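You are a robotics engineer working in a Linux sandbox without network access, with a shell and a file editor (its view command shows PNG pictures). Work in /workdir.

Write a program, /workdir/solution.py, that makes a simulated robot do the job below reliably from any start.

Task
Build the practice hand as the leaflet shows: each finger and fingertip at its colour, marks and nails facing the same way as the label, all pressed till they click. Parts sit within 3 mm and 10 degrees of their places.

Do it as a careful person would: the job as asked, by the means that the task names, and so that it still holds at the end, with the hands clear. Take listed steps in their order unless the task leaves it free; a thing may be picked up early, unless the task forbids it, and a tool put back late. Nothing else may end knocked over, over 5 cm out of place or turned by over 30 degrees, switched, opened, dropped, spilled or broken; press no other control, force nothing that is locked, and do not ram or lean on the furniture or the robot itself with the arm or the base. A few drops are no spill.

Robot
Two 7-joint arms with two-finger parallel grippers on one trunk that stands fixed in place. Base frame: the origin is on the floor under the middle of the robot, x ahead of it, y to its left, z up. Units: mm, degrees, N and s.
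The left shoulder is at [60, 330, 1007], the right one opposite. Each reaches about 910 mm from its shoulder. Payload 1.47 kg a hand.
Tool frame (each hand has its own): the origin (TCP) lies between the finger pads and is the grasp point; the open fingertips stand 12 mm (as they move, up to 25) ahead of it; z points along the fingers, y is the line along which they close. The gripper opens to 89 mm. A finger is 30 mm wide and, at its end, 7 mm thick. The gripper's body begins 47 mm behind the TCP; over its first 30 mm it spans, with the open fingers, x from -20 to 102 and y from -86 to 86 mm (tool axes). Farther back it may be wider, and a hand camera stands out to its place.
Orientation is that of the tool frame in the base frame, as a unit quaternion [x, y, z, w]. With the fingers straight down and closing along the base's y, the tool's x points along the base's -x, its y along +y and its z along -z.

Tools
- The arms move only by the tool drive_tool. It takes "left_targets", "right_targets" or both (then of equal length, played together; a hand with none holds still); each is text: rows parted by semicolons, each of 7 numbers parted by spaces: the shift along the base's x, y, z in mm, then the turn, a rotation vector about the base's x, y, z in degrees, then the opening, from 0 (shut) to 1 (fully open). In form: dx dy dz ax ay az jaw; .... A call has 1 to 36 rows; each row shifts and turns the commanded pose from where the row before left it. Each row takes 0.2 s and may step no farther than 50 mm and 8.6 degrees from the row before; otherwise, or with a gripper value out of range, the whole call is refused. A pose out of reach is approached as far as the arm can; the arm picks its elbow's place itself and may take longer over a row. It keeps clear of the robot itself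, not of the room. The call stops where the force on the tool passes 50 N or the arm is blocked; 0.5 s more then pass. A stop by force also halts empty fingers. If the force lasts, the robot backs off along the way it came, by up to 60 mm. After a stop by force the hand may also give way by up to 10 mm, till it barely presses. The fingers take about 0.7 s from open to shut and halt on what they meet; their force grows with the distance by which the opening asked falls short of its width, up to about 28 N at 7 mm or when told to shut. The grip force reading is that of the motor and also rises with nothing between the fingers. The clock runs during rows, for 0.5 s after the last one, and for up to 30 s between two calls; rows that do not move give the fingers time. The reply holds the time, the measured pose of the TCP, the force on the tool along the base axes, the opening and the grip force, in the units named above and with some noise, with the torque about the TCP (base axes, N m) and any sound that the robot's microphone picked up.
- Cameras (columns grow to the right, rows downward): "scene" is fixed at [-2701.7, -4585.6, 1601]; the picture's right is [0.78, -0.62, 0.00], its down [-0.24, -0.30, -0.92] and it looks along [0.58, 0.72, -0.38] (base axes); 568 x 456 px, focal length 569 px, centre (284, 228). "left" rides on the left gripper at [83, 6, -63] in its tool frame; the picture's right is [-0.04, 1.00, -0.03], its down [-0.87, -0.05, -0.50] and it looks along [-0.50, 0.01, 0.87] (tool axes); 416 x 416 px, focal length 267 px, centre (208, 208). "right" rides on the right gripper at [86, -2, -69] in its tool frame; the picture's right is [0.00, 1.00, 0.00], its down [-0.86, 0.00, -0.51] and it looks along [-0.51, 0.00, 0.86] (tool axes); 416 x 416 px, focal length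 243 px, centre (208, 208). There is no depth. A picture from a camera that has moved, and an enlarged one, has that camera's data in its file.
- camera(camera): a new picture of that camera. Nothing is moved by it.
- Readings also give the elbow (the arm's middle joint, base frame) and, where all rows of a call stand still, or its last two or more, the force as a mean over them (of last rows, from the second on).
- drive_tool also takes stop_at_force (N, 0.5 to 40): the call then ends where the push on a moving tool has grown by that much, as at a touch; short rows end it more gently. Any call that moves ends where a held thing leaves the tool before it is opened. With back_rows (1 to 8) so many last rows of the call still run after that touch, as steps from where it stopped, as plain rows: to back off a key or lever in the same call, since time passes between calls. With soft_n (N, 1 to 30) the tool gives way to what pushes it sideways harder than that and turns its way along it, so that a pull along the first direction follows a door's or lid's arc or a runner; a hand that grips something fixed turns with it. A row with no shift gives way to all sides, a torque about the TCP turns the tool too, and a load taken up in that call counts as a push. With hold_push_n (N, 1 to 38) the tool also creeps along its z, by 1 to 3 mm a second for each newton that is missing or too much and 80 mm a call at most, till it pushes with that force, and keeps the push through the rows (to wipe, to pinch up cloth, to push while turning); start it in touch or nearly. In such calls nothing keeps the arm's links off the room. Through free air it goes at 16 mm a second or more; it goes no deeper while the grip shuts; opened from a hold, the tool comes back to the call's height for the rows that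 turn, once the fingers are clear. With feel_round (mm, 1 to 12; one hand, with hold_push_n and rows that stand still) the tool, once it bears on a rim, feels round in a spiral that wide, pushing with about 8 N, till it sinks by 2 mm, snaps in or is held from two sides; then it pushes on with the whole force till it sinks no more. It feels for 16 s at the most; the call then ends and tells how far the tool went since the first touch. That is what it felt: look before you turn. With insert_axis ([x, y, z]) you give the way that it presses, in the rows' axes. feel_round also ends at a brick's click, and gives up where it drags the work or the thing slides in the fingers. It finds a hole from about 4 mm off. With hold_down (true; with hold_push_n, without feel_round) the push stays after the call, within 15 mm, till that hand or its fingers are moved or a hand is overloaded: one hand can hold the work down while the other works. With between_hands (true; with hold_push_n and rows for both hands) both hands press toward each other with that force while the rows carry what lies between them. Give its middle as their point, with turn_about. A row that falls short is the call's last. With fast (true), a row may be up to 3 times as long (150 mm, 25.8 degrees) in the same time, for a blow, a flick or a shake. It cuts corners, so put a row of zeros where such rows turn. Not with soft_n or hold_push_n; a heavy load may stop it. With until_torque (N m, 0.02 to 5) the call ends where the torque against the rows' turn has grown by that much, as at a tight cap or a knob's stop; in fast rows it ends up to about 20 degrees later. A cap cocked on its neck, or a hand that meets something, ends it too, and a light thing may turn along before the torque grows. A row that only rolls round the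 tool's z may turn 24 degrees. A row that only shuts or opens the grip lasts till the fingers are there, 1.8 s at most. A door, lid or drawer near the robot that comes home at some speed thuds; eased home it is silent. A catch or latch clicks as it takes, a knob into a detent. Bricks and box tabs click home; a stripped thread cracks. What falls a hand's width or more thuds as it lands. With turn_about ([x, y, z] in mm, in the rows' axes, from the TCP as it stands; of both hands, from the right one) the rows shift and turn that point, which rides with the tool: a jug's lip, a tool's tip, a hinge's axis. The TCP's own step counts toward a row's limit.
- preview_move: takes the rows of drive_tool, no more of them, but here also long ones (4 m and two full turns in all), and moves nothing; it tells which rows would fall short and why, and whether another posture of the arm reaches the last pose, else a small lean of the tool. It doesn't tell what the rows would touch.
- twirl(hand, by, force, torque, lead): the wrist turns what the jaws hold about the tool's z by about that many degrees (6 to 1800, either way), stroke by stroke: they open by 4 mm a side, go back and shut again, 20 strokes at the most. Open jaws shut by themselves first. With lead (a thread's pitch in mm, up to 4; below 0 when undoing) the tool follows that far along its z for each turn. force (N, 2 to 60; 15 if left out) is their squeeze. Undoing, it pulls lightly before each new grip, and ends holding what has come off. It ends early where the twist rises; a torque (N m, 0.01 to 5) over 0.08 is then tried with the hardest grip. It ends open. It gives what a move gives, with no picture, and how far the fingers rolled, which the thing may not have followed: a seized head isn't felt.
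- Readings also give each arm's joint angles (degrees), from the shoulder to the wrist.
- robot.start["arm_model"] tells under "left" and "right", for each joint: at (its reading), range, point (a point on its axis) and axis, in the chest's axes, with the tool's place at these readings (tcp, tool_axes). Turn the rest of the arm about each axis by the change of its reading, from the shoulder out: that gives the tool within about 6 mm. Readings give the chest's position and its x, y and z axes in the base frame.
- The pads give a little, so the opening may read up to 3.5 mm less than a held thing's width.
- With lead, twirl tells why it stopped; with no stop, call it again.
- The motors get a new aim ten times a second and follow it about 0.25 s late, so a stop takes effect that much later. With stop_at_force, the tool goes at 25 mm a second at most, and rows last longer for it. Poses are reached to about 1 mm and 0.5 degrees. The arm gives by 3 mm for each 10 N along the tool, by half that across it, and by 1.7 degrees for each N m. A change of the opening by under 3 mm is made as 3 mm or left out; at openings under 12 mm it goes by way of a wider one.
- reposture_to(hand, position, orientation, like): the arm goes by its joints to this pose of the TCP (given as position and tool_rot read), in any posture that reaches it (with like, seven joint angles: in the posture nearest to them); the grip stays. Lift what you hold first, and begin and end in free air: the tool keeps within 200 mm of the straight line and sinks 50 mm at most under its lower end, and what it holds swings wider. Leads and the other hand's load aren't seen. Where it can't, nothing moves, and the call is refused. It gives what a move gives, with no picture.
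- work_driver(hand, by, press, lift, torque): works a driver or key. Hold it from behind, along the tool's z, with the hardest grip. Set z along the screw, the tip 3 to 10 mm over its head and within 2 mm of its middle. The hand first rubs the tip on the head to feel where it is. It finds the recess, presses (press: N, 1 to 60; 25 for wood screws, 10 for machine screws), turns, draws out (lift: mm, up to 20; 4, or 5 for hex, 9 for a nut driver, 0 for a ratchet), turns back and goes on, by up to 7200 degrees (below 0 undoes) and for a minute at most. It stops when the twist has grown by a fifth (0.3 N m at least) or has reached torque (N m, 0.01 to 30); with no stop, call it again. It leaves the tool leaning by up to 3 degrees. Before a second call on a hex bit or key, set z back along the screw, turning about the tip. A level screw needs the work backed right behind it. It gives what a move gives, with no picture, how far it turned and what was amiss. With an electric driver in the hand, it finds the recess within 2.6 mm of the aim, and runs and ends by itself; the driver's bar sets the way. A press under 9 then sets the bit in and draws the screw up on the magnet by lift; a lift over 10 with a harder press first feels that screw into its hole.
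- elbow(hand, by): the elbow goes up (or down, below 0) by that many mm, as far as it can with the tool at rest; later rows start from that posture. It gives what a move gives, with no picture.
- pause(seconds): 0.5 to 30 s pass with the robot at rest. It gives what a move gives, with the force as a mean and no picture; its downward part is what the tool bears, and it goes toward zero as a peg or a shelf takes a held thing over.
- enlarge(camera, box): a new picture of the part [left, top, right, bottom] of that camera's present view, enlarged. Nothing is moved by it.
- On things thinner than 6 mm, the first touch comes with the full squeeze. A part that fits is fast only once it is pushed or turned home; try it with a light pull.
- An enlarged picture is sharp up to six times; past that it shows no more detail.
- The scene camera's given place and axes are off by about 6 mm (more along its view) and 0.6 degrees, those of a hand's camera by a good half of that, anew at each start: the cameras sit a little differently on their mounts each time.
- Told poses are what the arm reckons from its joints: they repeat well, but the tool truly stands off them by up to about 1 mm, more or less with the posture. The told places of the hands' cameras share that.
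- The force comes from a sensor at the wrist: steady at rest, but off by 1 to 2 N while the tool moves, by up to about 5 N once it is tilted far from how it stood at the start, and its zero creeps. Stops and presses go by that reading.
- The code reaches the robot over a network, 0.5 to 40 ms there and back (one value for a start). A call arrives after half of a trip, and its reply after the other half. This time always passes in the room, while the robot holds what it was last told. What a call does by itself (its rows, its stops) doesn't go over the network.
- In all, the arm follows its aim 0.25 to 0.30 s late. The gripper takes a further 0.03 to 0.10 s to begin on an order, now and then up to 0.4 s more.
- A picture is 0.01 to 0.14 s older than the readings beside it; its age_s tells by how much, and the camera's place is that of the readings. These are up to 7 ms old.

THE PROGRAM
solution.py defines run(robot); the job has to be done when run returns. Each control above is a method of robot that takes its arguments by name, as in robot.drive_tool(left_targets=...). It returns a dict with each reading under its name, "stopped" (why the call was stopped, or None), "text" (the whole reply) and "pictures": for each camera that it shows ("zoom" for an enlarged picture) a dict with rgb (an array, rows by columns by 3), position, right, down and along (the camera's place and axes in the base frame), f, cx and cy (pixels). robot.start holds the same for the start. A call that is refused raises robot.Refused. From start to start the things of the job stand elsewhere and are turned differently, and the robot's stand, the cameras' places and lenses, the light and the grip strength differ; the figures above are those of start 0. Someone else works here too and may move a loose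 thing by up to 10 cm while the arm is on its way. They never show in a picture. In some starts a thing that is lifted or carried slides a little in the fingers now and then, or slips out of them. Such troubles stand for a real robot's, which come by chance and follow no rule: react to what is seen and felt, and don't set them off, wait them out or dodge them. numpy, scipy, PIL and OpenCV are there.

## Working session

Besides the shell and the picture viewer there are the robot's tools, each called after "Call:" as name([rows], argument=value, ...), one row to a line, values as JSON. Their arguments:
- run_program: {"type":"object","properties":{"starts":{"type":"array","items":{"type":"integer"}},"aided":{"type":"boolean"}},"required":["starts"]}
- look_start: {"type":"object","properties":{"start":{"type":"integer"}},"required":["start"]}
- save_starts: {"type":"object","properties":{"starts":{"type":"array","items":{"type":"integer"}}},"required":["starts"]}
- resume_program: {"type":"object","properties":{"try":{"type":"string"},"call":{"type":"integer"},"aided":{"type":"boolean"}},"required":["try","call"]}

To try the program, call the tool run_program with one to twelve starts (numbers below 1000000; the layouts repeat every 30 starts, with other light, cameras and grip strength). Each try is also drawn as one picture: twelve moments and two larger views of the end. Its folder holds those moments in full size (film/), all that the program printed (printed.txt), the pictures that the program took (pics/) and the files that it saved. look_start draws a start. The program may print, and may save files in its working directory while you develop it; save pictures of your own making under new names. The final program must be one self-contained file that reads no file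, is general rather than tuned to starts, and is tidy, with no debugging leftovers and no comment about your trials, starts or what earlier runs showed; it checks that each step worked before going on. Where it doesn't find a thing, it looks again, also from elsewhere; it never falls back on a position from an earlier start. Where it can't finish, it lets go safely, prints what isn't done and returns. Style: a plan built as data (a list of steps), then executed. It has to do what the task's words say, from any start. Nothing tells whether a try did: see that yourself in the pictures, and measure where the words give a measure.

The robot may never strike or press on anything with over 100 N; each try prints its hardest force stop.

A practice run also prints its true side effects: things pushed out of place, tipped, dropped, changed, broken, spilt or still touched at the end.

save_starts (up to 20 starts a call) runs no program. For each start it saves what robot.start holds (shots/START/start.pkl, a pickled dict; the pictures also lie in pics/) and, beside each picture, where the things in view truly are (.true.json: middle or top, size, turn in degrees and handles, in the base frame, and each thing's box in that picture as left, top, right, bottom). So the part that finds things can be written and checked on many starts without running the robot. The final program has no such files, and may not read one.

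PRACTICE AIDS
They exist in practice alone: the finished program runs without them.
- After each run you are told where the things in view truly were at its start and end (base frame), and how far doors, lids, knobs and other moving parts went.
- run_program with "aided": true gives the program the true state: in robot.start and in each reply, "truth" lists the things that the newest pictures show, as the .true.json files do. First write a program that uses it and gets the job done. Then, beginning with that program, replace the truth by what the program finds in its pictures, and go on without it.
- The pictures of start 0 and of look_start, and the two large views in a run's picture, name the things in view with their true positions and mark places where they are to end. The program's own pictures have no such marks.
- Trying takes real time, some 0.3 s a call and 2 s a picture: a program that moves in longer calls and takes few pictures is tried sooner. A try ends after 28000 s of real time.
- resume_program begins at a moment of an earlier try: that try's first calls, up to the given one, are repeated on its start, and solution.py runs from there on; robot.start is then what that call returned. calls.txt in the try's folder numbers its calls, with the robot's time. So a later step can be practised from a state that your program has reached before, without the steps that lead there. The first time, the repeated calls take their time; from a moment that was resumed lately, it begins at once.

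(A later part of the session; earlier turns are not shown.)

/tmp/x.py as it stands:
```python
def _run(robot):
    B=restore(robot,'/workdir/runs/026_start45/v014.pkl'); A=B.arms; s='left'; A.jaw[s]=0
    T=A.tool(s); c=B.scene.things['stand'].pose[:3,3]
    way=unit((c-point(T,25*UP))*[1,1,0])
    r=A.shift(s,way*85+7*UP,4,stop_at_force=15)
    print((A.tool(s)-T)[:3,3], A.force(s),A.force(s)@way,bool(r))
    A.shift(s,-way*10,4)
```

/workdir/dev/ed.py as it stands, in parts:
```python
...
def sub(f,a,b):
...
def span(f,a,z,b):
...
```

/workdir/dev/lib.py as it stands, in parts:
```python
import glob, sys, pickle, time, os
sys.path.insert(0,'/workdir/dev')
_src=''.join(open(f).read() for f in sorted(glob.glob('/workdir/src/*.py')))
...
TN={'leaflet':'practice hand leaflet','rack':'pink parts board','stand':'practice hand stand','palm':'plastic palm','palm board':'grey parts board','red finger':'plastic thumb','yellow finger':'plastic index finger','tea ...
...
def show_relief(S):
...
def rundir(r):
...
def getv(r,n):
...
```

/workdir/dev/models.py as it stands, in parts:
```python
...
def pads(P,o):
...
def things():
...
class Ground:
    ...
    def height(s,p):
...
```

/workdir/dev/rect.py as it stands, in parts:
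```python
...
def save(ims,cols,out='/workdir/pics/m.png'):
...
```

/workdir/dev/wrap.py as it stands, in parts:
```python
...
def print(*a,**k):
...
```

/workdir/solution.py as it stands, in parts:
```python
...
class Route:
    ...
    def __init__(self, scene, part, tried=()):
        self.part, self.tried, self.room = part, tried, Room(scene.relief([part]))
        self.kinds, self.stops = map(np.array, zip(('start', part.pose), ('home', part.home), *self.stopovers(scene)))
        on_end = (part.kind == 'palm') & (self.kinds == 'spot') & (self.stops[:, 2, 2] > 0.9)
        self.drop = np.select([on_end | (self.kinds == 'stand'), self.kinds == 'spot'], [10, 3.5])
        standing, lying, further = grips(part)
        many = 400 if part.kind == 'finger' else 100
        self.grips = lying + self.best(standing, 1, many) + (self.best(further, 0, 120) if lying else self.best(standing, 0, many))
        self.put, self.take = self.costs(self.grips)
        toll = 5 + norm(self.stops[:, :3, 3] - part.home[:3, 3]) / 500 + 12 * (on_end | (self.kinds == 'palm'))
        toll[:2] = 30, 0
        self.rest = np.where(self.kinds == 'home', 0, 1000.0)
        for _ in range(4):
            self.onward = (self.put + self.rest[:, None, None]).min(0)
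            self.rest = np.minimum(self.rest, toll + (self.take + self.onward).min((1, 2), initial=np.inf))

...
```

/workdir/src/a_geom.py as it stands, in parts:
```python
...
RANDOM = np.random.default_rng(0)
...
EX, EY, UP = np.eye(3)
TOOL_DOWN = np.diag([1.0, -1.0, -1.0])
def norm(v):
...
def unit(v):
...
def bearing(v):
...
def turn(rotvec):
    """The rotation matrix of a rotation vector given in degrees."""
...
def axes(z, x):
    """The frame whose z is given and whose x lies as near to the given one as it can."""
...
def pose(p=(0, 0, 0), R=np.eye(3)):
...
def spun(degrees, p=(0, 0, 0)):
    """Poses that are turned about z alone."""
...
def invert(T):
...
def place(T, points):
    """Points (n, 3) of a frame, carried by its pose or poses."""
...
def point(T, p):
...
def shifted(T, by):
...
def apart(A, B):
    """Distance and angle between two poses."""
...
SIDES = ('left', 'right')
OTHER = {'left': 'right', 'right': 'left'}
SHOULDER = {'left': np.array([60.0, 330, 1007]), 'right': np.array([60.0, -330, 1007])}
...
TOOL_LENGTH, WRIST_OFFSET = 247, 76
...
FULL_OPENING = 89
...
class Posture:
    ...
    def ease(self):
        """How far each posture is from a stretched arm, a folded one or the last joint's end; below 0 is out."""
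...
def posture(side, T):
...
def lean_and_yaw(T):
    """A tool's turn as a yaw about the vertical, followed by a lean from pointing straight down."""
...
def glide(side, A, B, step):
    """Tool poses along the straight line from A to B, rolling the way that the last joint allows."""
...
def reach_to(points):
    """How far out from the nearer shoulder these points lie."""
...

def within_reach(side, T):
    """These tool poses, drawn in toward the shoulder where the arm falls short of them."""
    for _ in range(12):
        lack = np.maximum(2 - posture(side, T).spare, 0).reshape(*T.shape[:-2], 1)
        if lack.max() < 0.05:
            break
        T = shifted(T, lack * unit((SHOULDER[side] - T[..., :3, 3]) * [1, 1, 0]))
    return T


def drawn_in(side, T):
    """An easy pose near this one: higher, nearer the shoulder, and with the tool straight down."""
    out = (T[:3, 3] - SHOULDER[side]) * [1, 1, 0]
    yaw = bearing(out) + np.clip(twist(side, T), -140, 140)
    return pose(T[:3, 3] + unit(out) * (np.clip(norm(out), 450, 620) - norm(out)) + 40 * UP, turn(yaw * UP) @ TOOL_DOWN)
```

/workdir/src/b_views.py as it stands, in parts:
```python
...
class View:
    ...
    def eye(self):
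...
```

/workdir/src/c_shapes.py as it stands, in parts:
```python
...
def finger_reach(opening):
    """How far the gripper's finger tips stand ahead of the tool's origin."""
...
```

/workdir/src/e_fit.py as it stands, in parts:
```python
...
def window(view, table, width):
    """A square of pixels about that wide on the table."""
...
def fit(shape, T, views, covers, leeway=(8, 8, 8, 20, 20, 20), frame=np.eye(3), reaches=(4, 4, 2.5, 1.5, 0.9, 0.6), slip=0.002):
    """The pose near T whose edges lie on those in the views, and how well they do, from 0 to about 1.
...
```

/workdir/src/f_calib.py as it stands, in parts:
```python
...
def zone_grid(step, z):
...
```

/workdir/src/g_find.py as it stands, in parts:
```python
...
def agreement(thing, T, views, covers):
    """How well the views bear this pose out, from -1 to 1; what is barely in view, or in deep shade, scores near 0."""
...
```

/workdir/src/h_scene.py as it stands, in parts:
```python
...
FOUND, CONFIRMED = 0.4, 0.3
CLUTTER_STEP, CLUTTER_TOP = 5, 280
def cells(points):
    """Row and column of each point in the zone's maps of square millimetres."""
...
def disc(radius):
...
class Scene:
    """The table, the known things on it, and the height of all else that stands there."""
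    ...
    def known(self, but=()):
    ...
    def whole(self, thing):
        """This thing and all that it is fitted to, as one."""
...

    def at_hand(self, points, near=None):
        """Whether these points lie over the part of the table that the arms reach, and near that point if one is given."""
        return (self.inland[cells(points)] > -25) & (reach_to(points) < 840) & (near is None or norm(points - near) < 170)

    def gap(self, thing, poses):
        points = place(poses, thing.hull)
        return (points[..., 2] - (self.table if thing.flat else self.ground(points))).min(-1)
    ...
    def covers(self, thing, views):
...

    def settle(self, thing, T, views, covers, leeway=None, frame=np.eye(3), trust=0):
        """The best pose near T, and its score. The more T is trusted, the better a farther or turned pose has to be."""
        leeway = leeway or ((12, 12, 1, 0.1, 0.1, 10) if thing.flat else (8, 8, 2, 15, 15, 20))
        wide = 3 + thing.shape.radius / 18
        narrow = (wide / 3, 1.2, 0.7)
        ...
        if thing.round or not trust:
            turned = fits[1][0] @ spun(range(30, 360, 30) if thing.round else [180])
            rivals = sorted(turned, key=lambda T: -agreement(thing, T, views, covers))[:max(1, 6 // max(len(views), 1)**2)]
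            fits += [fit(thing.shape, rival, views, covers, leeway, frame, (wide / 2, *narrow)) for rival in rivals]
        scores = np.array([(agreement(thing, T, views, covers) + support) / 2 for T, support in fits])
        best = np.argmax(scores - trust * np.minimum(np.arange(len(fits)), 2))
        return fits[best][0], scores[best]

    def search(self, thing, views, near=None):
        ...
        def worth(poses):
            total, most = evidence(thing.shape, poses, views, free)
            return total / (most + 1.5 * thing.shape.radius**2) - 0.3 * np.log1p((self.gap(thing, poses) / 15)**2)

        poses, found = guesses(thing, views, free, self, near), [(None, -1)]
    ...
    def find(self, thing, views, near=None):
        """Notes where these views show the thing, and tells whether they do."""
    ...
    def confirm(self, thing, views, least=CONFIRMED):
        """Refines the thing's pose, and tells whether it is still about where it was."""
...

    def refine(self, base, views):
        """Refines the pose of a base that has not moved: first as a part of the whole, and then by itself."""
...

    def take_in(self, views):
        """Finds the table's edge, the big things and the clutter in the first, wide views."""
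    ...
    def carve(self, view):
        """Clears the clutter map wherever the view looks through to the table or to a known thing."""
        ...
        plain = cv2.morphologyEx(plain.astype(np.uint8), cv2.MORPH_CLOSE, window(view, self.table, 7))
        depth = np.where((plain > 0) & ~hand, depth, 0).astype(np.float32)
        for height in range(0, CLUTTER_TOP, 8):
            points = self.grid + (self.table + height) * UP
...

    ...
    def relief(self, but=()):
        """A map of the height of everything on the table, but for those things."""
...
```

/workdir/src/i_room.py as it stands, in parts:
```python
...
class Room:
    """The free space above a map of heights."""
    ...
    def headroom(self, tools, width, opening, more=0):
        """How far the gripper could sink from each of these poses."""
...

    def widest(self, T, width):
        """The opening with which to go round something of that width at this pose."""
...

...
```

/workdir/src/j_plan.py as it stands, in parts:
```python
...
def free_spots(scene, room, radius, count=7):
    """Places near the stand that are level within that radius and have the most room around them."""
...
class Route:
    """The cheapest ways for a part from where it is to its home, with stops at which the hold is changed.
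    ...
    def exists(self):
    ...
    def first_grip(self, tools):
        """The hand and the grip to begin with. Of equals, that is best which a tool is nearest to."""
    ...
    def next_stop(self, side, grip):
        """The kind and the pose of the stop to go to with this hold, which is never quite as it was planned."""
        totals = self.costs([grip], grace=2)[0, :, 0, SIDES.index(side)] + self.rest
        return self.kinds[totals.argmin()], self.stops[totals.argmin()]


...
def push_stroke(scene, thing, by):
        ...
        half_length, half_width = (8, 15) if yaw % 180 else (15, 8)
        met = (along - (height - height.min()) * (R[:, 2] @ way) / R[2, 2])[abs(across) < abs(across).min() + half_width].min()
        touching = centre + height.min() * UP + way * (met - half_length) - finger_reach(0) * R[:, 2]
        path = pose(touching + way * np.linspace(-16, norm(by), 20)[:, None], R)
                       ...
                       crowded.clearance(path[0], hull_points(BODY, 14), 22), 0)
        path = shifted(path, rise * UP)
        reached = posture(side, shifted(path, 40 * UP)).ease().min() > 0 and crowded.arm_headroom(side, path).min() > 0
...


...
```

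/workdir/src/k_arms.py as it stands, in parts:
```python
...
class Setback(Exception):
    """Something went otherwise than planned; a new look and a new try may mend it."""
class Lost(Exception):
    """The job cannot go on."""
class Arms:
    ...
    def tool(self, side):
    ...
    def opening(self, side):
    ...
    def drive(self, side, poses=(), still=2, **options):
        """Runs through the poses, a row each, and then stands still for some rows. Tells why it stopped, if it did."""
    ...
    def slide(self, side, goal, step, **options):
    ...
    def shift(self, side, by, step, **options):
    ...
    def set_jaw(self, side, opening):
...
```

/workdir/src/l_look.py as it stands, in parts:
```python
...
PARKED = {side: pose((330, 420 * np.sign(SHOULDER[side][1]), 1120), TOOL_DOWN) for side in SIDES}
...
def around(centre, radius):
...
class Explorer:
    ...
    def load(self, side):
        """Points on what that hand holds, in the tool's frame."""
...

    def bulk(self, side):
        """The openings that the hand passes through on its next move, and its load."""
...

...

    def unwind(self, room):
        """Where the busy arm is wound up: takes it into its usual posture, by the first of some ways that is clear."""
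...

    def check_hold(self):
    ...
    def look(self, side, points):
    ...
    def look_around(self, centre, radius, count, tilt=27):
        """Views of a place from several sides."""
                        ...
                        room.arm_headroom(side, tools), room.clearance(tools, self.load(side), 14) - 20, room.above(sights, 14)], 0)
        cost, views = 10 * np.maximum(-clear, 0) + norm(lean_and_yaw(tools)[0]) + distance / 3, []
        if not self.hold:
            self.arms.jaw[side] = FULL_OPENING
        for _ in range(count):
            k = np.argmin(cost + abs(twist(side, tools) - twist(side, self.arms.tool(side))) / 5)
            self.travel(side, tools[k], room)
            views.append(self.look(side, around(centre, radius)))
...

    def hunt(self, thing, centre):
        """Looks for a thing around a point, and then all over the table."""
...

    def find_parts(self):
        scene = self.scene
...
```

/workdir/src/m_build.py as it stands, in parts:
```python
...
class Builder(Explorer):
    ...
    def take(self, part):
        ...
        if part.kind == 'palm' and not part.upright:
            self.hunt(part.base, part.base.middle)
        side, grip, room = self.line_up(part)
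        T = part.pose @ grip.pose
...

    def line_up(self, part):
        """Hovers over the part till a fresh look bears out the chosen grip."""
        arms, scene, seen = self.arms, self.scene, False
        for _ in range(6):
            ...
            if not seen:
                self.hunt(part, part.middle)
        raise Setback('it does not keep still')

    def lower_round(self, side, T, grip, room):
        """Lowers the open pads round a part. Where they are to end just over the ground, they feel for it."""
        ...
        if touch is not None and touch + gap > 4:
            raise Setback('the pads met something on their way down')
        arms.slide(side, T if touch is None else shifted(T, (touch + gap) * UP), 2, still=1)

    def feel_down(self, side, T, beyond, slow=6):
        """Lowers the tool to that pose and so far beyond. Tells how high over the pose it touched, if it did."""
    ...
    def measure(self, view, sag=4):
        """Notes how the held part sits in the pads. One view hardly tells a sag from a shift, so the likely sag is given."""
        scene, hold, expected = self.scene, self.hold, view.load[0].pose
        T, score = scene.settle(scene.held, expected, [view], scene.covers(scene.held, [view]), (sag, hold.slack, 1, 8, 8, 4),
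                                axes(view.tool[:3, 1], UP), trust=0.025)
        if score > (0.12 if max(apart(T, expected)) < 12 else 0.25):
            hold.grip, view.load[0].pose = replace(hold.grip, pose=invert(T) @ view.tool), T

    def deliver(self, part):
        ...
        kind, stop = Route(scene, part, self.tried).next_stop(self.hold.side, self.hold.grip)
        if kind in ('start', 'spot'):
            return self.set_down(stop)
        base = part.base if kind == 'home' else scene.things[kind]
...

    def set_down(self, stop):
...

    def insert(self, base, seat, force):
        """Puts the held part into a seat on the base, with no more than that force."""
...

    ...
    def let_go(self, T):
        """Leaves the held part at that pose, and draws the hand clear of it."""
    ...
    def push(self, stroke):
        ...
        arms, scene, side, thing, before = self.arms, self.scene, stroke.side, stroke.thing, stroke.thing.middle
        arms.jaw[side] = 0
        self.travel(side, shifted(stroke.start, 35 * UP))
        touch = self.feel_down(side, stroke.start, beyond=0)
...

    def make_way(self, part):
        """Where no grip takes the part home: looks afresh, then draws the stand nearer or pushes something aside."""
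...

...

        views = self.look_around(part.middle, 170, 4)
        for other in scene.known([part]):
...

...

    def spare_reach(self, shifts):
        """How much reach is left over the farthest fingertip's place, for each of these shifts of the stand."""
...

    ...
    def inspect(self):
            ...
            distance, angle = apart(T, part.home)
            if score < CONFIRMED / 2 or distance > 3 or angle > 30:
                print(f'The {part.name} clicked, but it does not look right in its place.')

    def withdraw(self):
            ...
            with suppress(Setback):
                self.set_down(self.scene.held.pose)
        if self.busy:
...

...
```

View /workdir/pics/m.png

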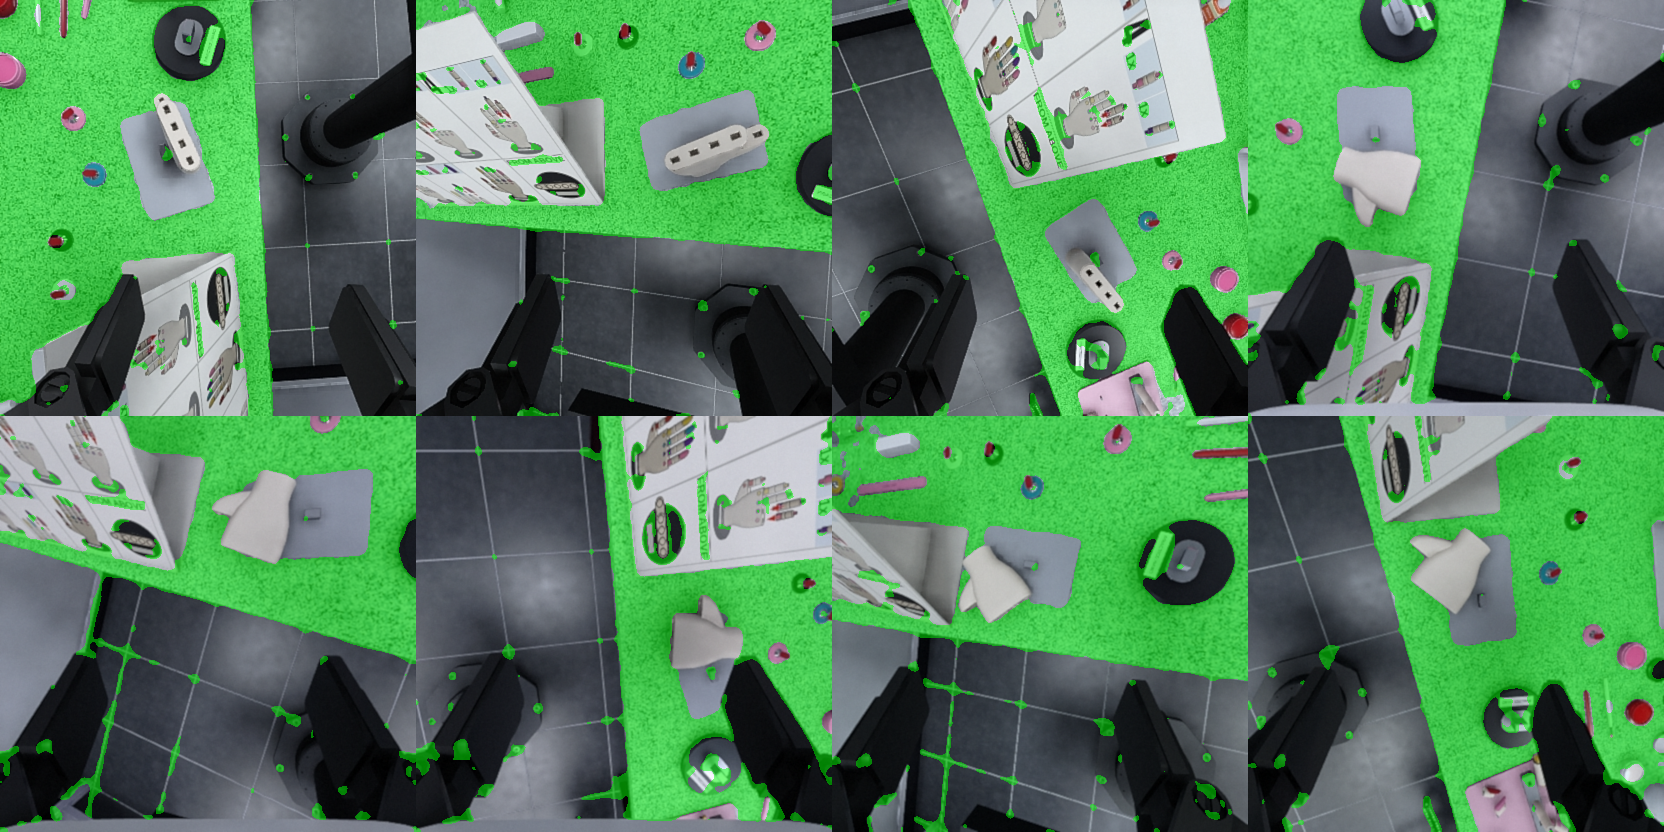

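```bash
cd /workdir; export OMP_NUM_THREADS=1; cp -r src /tmp/src_035; cat dev/ed.py; cat > /tmp/e.py <<'E'
import sys; sys.path.insert(0,'/workdir/dev')
from ed import *
# reach by leaning
span('a','def within_reach','def drawn_in','''def within_reach(side, T):
    """These tool poses, where the arm falls short of them leaned back toward the shoulder, and drawn in a little."""
    for _ in range(20):
        lack = np.maximum(2 - posture(side, T).spare, 0).reshape(*T.shape[:-2], 1)
        if lack.max() < 0.05:
            break
        inward = lack * unit(SHOULDER[side] - point(T, -TOOL_LENGTH * UP))
        lean = np.degrees(0.8 * np.cross(inward, T[..., :3, 2]) / TOOL_LENGTH)
        T = pose(T[..., :3, 3] + inward * [0.2, 0.2, 0], turn(lean) @ T[..., :3, :3])
    return T


''')
# carve only through wide plain areas
sub('h','''        depth = np.where((plain > 0) & ~hand, depth, 0).astype(np.float32)
''','''        # Fine print is speckled too, but only in narrow patches.
        plain &= cv2.dilate(cv2.erode(plain, window(view, self.table, 32)), window(view, self.table, 70))
        depth = np.where((plain > 0) & ~hand, depth, 0).astype(np.float32)
''')
span('h','    def at_hand','    def gap','''    def at_hand(self, points, near=None):
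        """Whether these points lie over the open part of the table that the arms reach, and near that point if one is given."""
        built_up = cv2.morphologyEx(self.clutter, cv2.MORPH_OPEN, disc(7))[tuple(k // CLUTTER_STEP for k in cells(points))] > 200
        return ~built_up & (self.inland[cells(points)] > -25) & (reach_to(points) < 840) & (near is None or norm(points - near) < 170)

''')
sub('h','''            return total / (most + 1.5 * thing.shape.radius**2) - 0.3 * np.log1p((self.gap(thing, poses) / 15)**2)
''','''            astray = 0.3 * np.log1p((self.gap(thing, poses) / 15)**2) + ~self.at_hand(point(poses, thing.shape.middle))
            return total / (most + 1.5 * thing.shape.radius**2) - astray
''')
sub('h','frame=np.eye(3), trust=0):','frame=np.eye(3), trust=0, rivals=()):')
sub('h','''            rivals = sorted(turned, key=lambda T: -agreement(thing, T, views, covers))[:max(1, 6 // max(len(views), 1)**2)]
            fits += [fit(thing.shape, rival, views, covers, leeway, frame, (wide / 2, *narrow)) for rival in rivals]
''','''            rivals = sorted([*turned, *rivals], key=lambda T: -agreement(thing, T, views, covers))
            fits += [fit(thing.shape, rival, views, covers, leeway, frame, (wide / 2, *narrow))
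                     for rival in rivals[:1 if len(views) > 1 else 6]]
''')
sub('h','''    def refine(self, base''','''    def locate(self, thing, views):
        """Tells whether these views show the thing, where it was or elsewhere."""
        return thing.pose is not None and self.confirm(thing, views, FOUND) or self.find(thing, views)

    def refine(self, base''')
span('i','    def widest','    def spare','''    def widest(self, T, width, most=16):
        """The opening with which to go round something of that width at this pose."""
        least = min(self.headroom(T, width, width + 5), 1) - 0.3
        return next(min(width + more, FULL_OPENING) for more in (most, 8 + most / 2, 16, 12, 9, 7, 5)
                    if more == 5 or self.headroom(T, width, min(width + 2 * more - 5, 110)) >= least)

''')
span('l','    def bulk','    def unwind','''    def bulk(self, side, opening=None):
        """The openings between which the hand moves if it is to take on that one, and its load."""
        now = self.arms.opening(side)
        return sorted([now, now if opening is None else opening]), self.load(side)

    def travel(self, side, goal, opening=None, room=None):
        """Takes the tool over everything to that pose, once the other arm is out of the way. The pads move only up there."""
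        arms, room = self.arms, room or Room(self.scene.relief())
        if self.busy == OTHER[side]:
            self.travel(self.busy, PARKED[self.busy], room=room)
        self.busy = side
        self.goal = goal = within_reach(side, goal)
        if np.any(np.greater(apart(arms.tool(side), goal), (90, 15))):
            self.unwind(room)
        start, (openings, load) = arms.tool(side), self.bulk(side, opening)
        way, stopped = [start], None
        if norm((goal - start)[:2, 3]) > 10 or apart(start, goal)[1] > 10 or np.ptp(openings) > 3:
            way = max((room.way(side, [start, *vias, goal], openings, load) for vias in ([], [drawn_in(side, start), drawn_in(side, goal)])),
                      key=lambda way: min(posture(side, way).ease().min(), -3))
        over_start, over_goal = (shifted(end, (over - end)[2, 3] * UP) for end, over in ((start, way[0]), (goal, way[-1])))
        if over_start[2, 3] > start[2, 3] + 2:
            stopped = arms.slide(side, over_start, 20, still=0)
        if not stopped:
            if np.ptp(openings) > 3:
                arms.set_jaw(side, opening)
            across = [T for A, B in zip([way[0], *way], way) for T in glide(side, A, B, 30)]
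            stopped = arms.drive(side, [*across, way[-1], *glide(side, over_goal, goal, 10)])
        self.check_hold()
        if stopped or max(apart(arms.tool(side), goal)) > 12:
            raise Setback(f'the {side} arm did not get there ({stopped})')

''')
sub('l','''        cost, views = 10 * np.maximum(-clear, 0) + norm(lean_and_yaw(tools)[0]) + distance / 3, []
        if not self.hold:
            self.arms.jaw[side] = FULL_OPENING
''','''        cost, views = 10 * np.maximum(-clear, 0) + norm(lean_and_yaw(tools)[0]) + distance / 3 + RANDOM.uniform(0, 8, len(tools)), []
''')
sub('l','self.travel(side, tools[k], room)','self.travel(side, tools[k], None if self.hold else FULL_OPENING, room)')
span('l','    def hunt','    def find_parts','''    def review(self, centre):
        """Looks afresh at all that lies around a point."""
        scene, views = self.scene, self.look_around(centre, 170, 4)
        for thing in scene.known():
            if (thing.flat or not thing.fitted) and norm((thing.middle - centre)[:2]) < (170 if thing.flat else 90):
                scene.locate(scene.whole(thing), views)
        for view in views:
            scene.carve(view)

    def hunt(self, thing, centre):
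        """Looks for a thing around a point, once more after a look at its neighbours, and then all over the table."""
        scene, centre = self.scene, np.append(centre[:2], self.scene.table)
        spots = zone_grid(170, scene.table).reshape(-1, 3)
        for count, spot in enumerate([centre, centre, *sorted(spots[scene.at_hand(spots)], key=lambda spot: norm(spot - centre))]):
            with suppress(Setback):
                if count == 1:
                    self.review(centre)
                if scene.locate(thing, self.look_around(spot, 110 + thing.shape.radius, 3)):
                    return
        raise Lost(f'the {thing.name} is nowhere to be seen')

''')
sub('m','''            self.hunt(part.base, part.base.middle)
''','''            self.hunt(part, part.middle)
''')
span('m','        arms, scene, seen = self.arms','    def lower_round','''        arms, scene, sightings, least = self.arms, self.scene, 0, CONFIRMED
        for _ in range(7):
            route = Route(scene, part, self.tried)
            if not route.exists():
                self.make_way(part)
                raise Setback('there was no room to take it')
            side, grip = route.first_grip({side: arms.tool(side) for side in SIDES})
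            T = part.pose @ grip.pose
            top = place(part.pose, part.hull)[:, 2].max() - point(T, 25 * UP)[2]
            hover = within_reach(side, shifted(T, (top + 20 + part.shape.radius / 2) * UP))
            there = side == self.busy and max(apart(arms.tool(side), hover)) < 25
            if not (there and sightings):
                self.travel(side, hover, route.room.widest(hover, grip.width, 40))
            if sightings > (0 if there else 2):
                arms.slide(side, hover, 5, stop_at_force=6)
                return side, grip, route.room
            sightings += 1
            if not scene.confirm(part, [self.look(side, around(part.middle, part.shape.radius + 22))], least):
                sightings, least = 0, least / 2
                self.hunt(part, part.middle)
        raise Setback('it does not keep still')

''')
sub('m','''            raise Setback('the pads met something on their way down')''','''            arms.shift(side, 20 * UP, 5)
            self.review(T[:3, 3])
            self.goal = T
            raise Setback('the pads met something on their way down')''')
span('m','        scene, hold, expected = self.scene','        if score > (0.12','''        scene, hold, expected = self.scene, self.hold, view.load[0].pose
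        pivot = point(expected, point(hold.grip.pose, 12 * UP) * UP)
        swung = pose(pivot, turn(np.r_[-130:-20:10, 30:140:10][:, None] * view.tool[:3, 1])) @ shifted(expected, -pivot)
        T, score = scene.settle(scene.held, expected, [view], scene.covers(scene.held, [view]), (sag, hold.slack, 1, 8, 8, 4),
                                axes(view.tool[:3, 1], UP), trust=0.025, rivals=swung)
''')
sub('m','''        if kind in ('start', 'spot'):
''','''        if kind is None:
            return self.lay_aside()
        if kind in ('start', 'spot'):
''')
sub('m','''    def insert(self''','''    def lay_aside(self):
        """Lets the held part down onto a free spot, however it sits in the pads."""
        scene, side = self.scene, self.hold.side
        spots = free_spots(scene, Room(scene.relief()), 30)
        spot = min(spots or [scene.held.middle], key=lambda spot: max(norm(spot - SHOULDER[side]), 700))
        T = spun(bearing(spot - SHOULDER[side]), spot + max(finger_reach(0), self.load(side)[:, 2].max()) * UP) @ pose(R=TOOL_DOWN)
        self.travel(side, shifted(T, 60 * UP))
        self.feel_down(side, T, beyond=25, slow=30)
        self.let_go(self.arms.tool(side) @ invert(self.hold.grip.pose))

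    def insert(self''')
sub('m','self.set_down(self.scene.held.pose)','self.lay_aside()')
sub('m','''        arms.jaw[side] = 0
        self.travel(side, shifted(stroke.start, 35 * UP))''','''        self.travel(side, shifted(stroke.start, 35 * UP), opening=0)''')
span('m','        views = self.look_around(part.middle, 170, 4)','        self.hunt(part, part.middle)\n        route','''        self.review(part.middle)
''')
sub('m','distance > 3 or angle > 30','distance > 4 or angle > 60')
sub('j','''which is never quite as it was planned."""''','''which is never quite as it was planned; or no kind."""''')
sub('j','return self.kinds[totals.argmin()], self.stops[totals.argmin()]','return self.kinds[totals.argmin()] if totals.min() < np.inf else None, self.stops[totals.argmin()]')
sub('j','''        met = (along - (height - height.min()) * (R[:, 2] @ way) / R[2, 2])[abs(across) < abs(across).min() + half_width].min()
''','''        slope = R[:, 2] @ way / R[2, 2]
        met = (along - (height - height.min()) * slope)[abs(across) < abs(across).min() + half_width].min()
''')
sub('j','path = shifted(path, rise * UP)','path = shifted(path, rise * (UP + way * np.linspace(0, max(slope, 0), 20)[:, None]))')
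E
python3 /tmp/e.py; grep -n "jaw\[" src/*.py
cat > /tmp/t.py <<'E'
exec(open('/workdir/dev/lib.py').read())
T=pose([(717,109,z) for z in (900,960,1000,1050,1100)]+[(900,100,1000)],TOOL_DOWN)
W=within_reach('left',T); print(W[:,:3,3],norm(lean_and_yaw(W)[0]),posture('left',W).spare); print(within_reach('left',T[3]))
ims=[]
for r in ('035_start92','035_start104','035_start101','034_start45','034_start43','034_start74'):
    V=[getv(r,n)[0] for n in range(1,9)]; S=Scene(V[0].st['table']); S.take_in(V)
    t={}
    for m in range(1,9): t.update(pickle.load(open(f'{rundir(r)}/v{m:03d}.pkl','rb'))['truth'])
    print(r,[(n,None if S.things[n].pose is None else (S.things[n].middle-t[TN[n]]['centre']).round()) for n in ('palm','stand','rack')],S.things['palm board'].pose is not None)
    ims.append(show_relief(S))
save(ims,2)
E
time python3 /tmp/t.py
```

```text
import glob
def sub(f,a,b):
    f=glob.glob(f'/workdir/src/{f}_*.py')[0] if len(f)==1 else f
    s=open(f).read(); assert s.count(a)==1,(f,s.count(a),a[:60]); open(f,'w').write(s.replace(a,b))
def span(f,a,z,b):
    "replace from a up to (not including) z"
    f=glob.glob(f'/workdir/src/{f}_*.py')[0] if len(f)==1 else f
    s=open(f).read(); assert s.count(a)==1,(f,s.count(a),a[:60]); i=s.index(a); j=s.index(z,i+1) if z else len(s); open(f,'w').write(s[:i]+b+s[j:])
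src/k_arms.py:52:            text = ';'.join(' '.join(f'{value:.3f}' for value in (*row, self.jaw[side] / FULL_OPENING)) for row in rows)
src/k_arms.py:74:        self.jaw[side] = min(opening, FULL_OPENING)
src/l_look.py:38:            arms.jaw[side] = FULL_OPENING
src/m_build.py:91:        gap = room.headroom(T, grip.width, grip.width + 5) + (finger_reach(arms.jaw[side]) - finger_reach(grip.width)) * T[2, 2]
[[ 717.    109.    900.  ]
 [ 716.64  109.12  960.  ]
 [ 714.15  109.96 1000.  ]
 [ 710.45  111.2  1050.  ]
 [ 706.15  112.65 1100.  ]
 [ 863.5   109.99 1000.  ]] [ 0.    0.35  2.79  6.42 10.7  35.1 ] [15.97  2.    2.    2.    2.    1.99]
[[   0.99   -0.      0.11  710.45]
 [   0.     -1.     -0.04  111.2 ]
 [   0.11    0.04   -0.99 1050.  ]
 [   0.      0.      0.      1.  ]]
035_start92 [('palm', array([-0.,  0., -2.])), ('stand', array([-1., -0., -0.])), ('rack', array([-0., -0., -2.]))] True
035_start104 [('palm', array([ 2., -0., -1.])), ('stand', array([ 1., -1.,  1.])), ('rack', array([ 1., -1., -0.]))] True
035_start101 [('palm', array([ 1., -1., -1.])), ('stand', array([ 0., -0., -0.])), ('rack', array([ 0., -1., -1.]))] True
034_start45 [('palm', array([ 1., -0., -2.])), ('stand', array([ 2., -1.,  0.])), ('rack', array([ 1., -0., -1.]))] True
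034_start43 [('palm', array([-0., -0., -1.])), ('stand', array([-1.,  1.,  0.])), ('rack', array([-1.,  2., -1.]))] True
034_start74 [('palm', array([ 1.,  0., -2.])), ('stand', array([-0., -0.,  0.])), ('rack', array([-1., -1., -0.]))] True
real	0m52.706s
user	0m52.415s
sys	0m0.260s
```

View /workdir/pics/m.png

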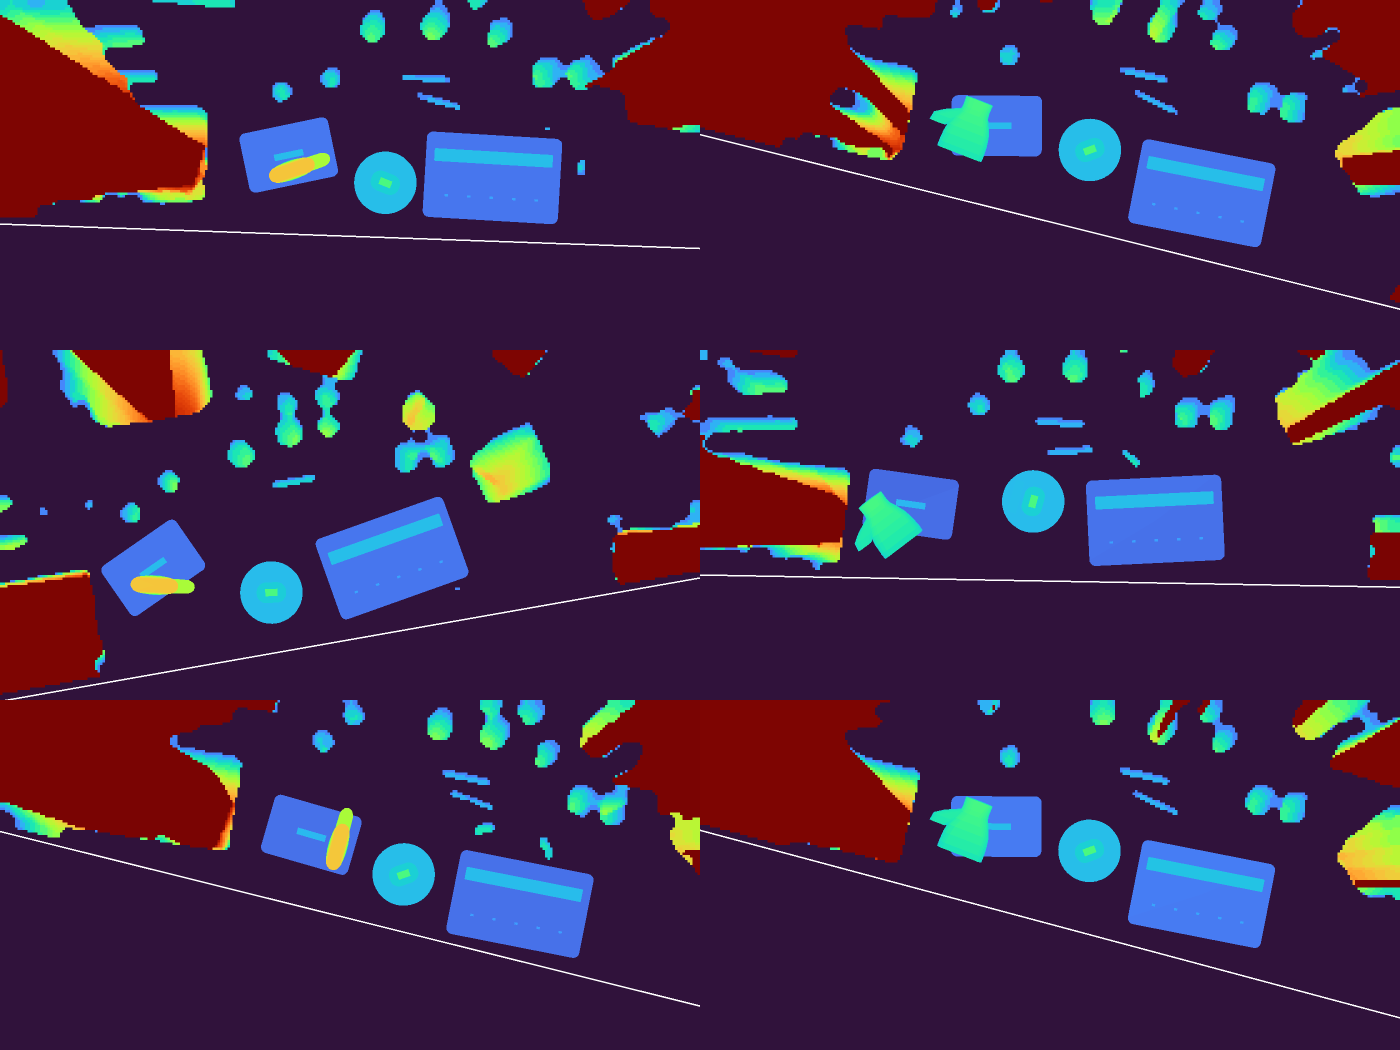

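```bash
cd /workdir; export OMP_NUM_THREADS=1; cat > /tmp/e.py <<'E'
import sys; sys.path.insert(0,'/workdir/dev')
from ed import *
sub('j',"12 * (on_end | (self.kinds == 'palm'))","12 * (self.kinds == 'palm') + 30 * (self.kinds == 'stand')")
E
python3 /tmp/e.py; echo "PLAN=PLAN[:4]" > /tmp/x.py; dev/mk.sh /tmp/x.py; cat dev/mk.sh; python3 -m pyflakes solution.py 2>&1 | head
```

```text
#!/bin/bash
cd /workdir; cat src/*.py dev/wrap.py "$@" > solution.py; python3 -m pyflakes solution.py 2>/dev/null | head; python3 -c "import ast;ast.parse(open('/workdir/solution.py').read())"
python3.13: No module named pyflakes
```

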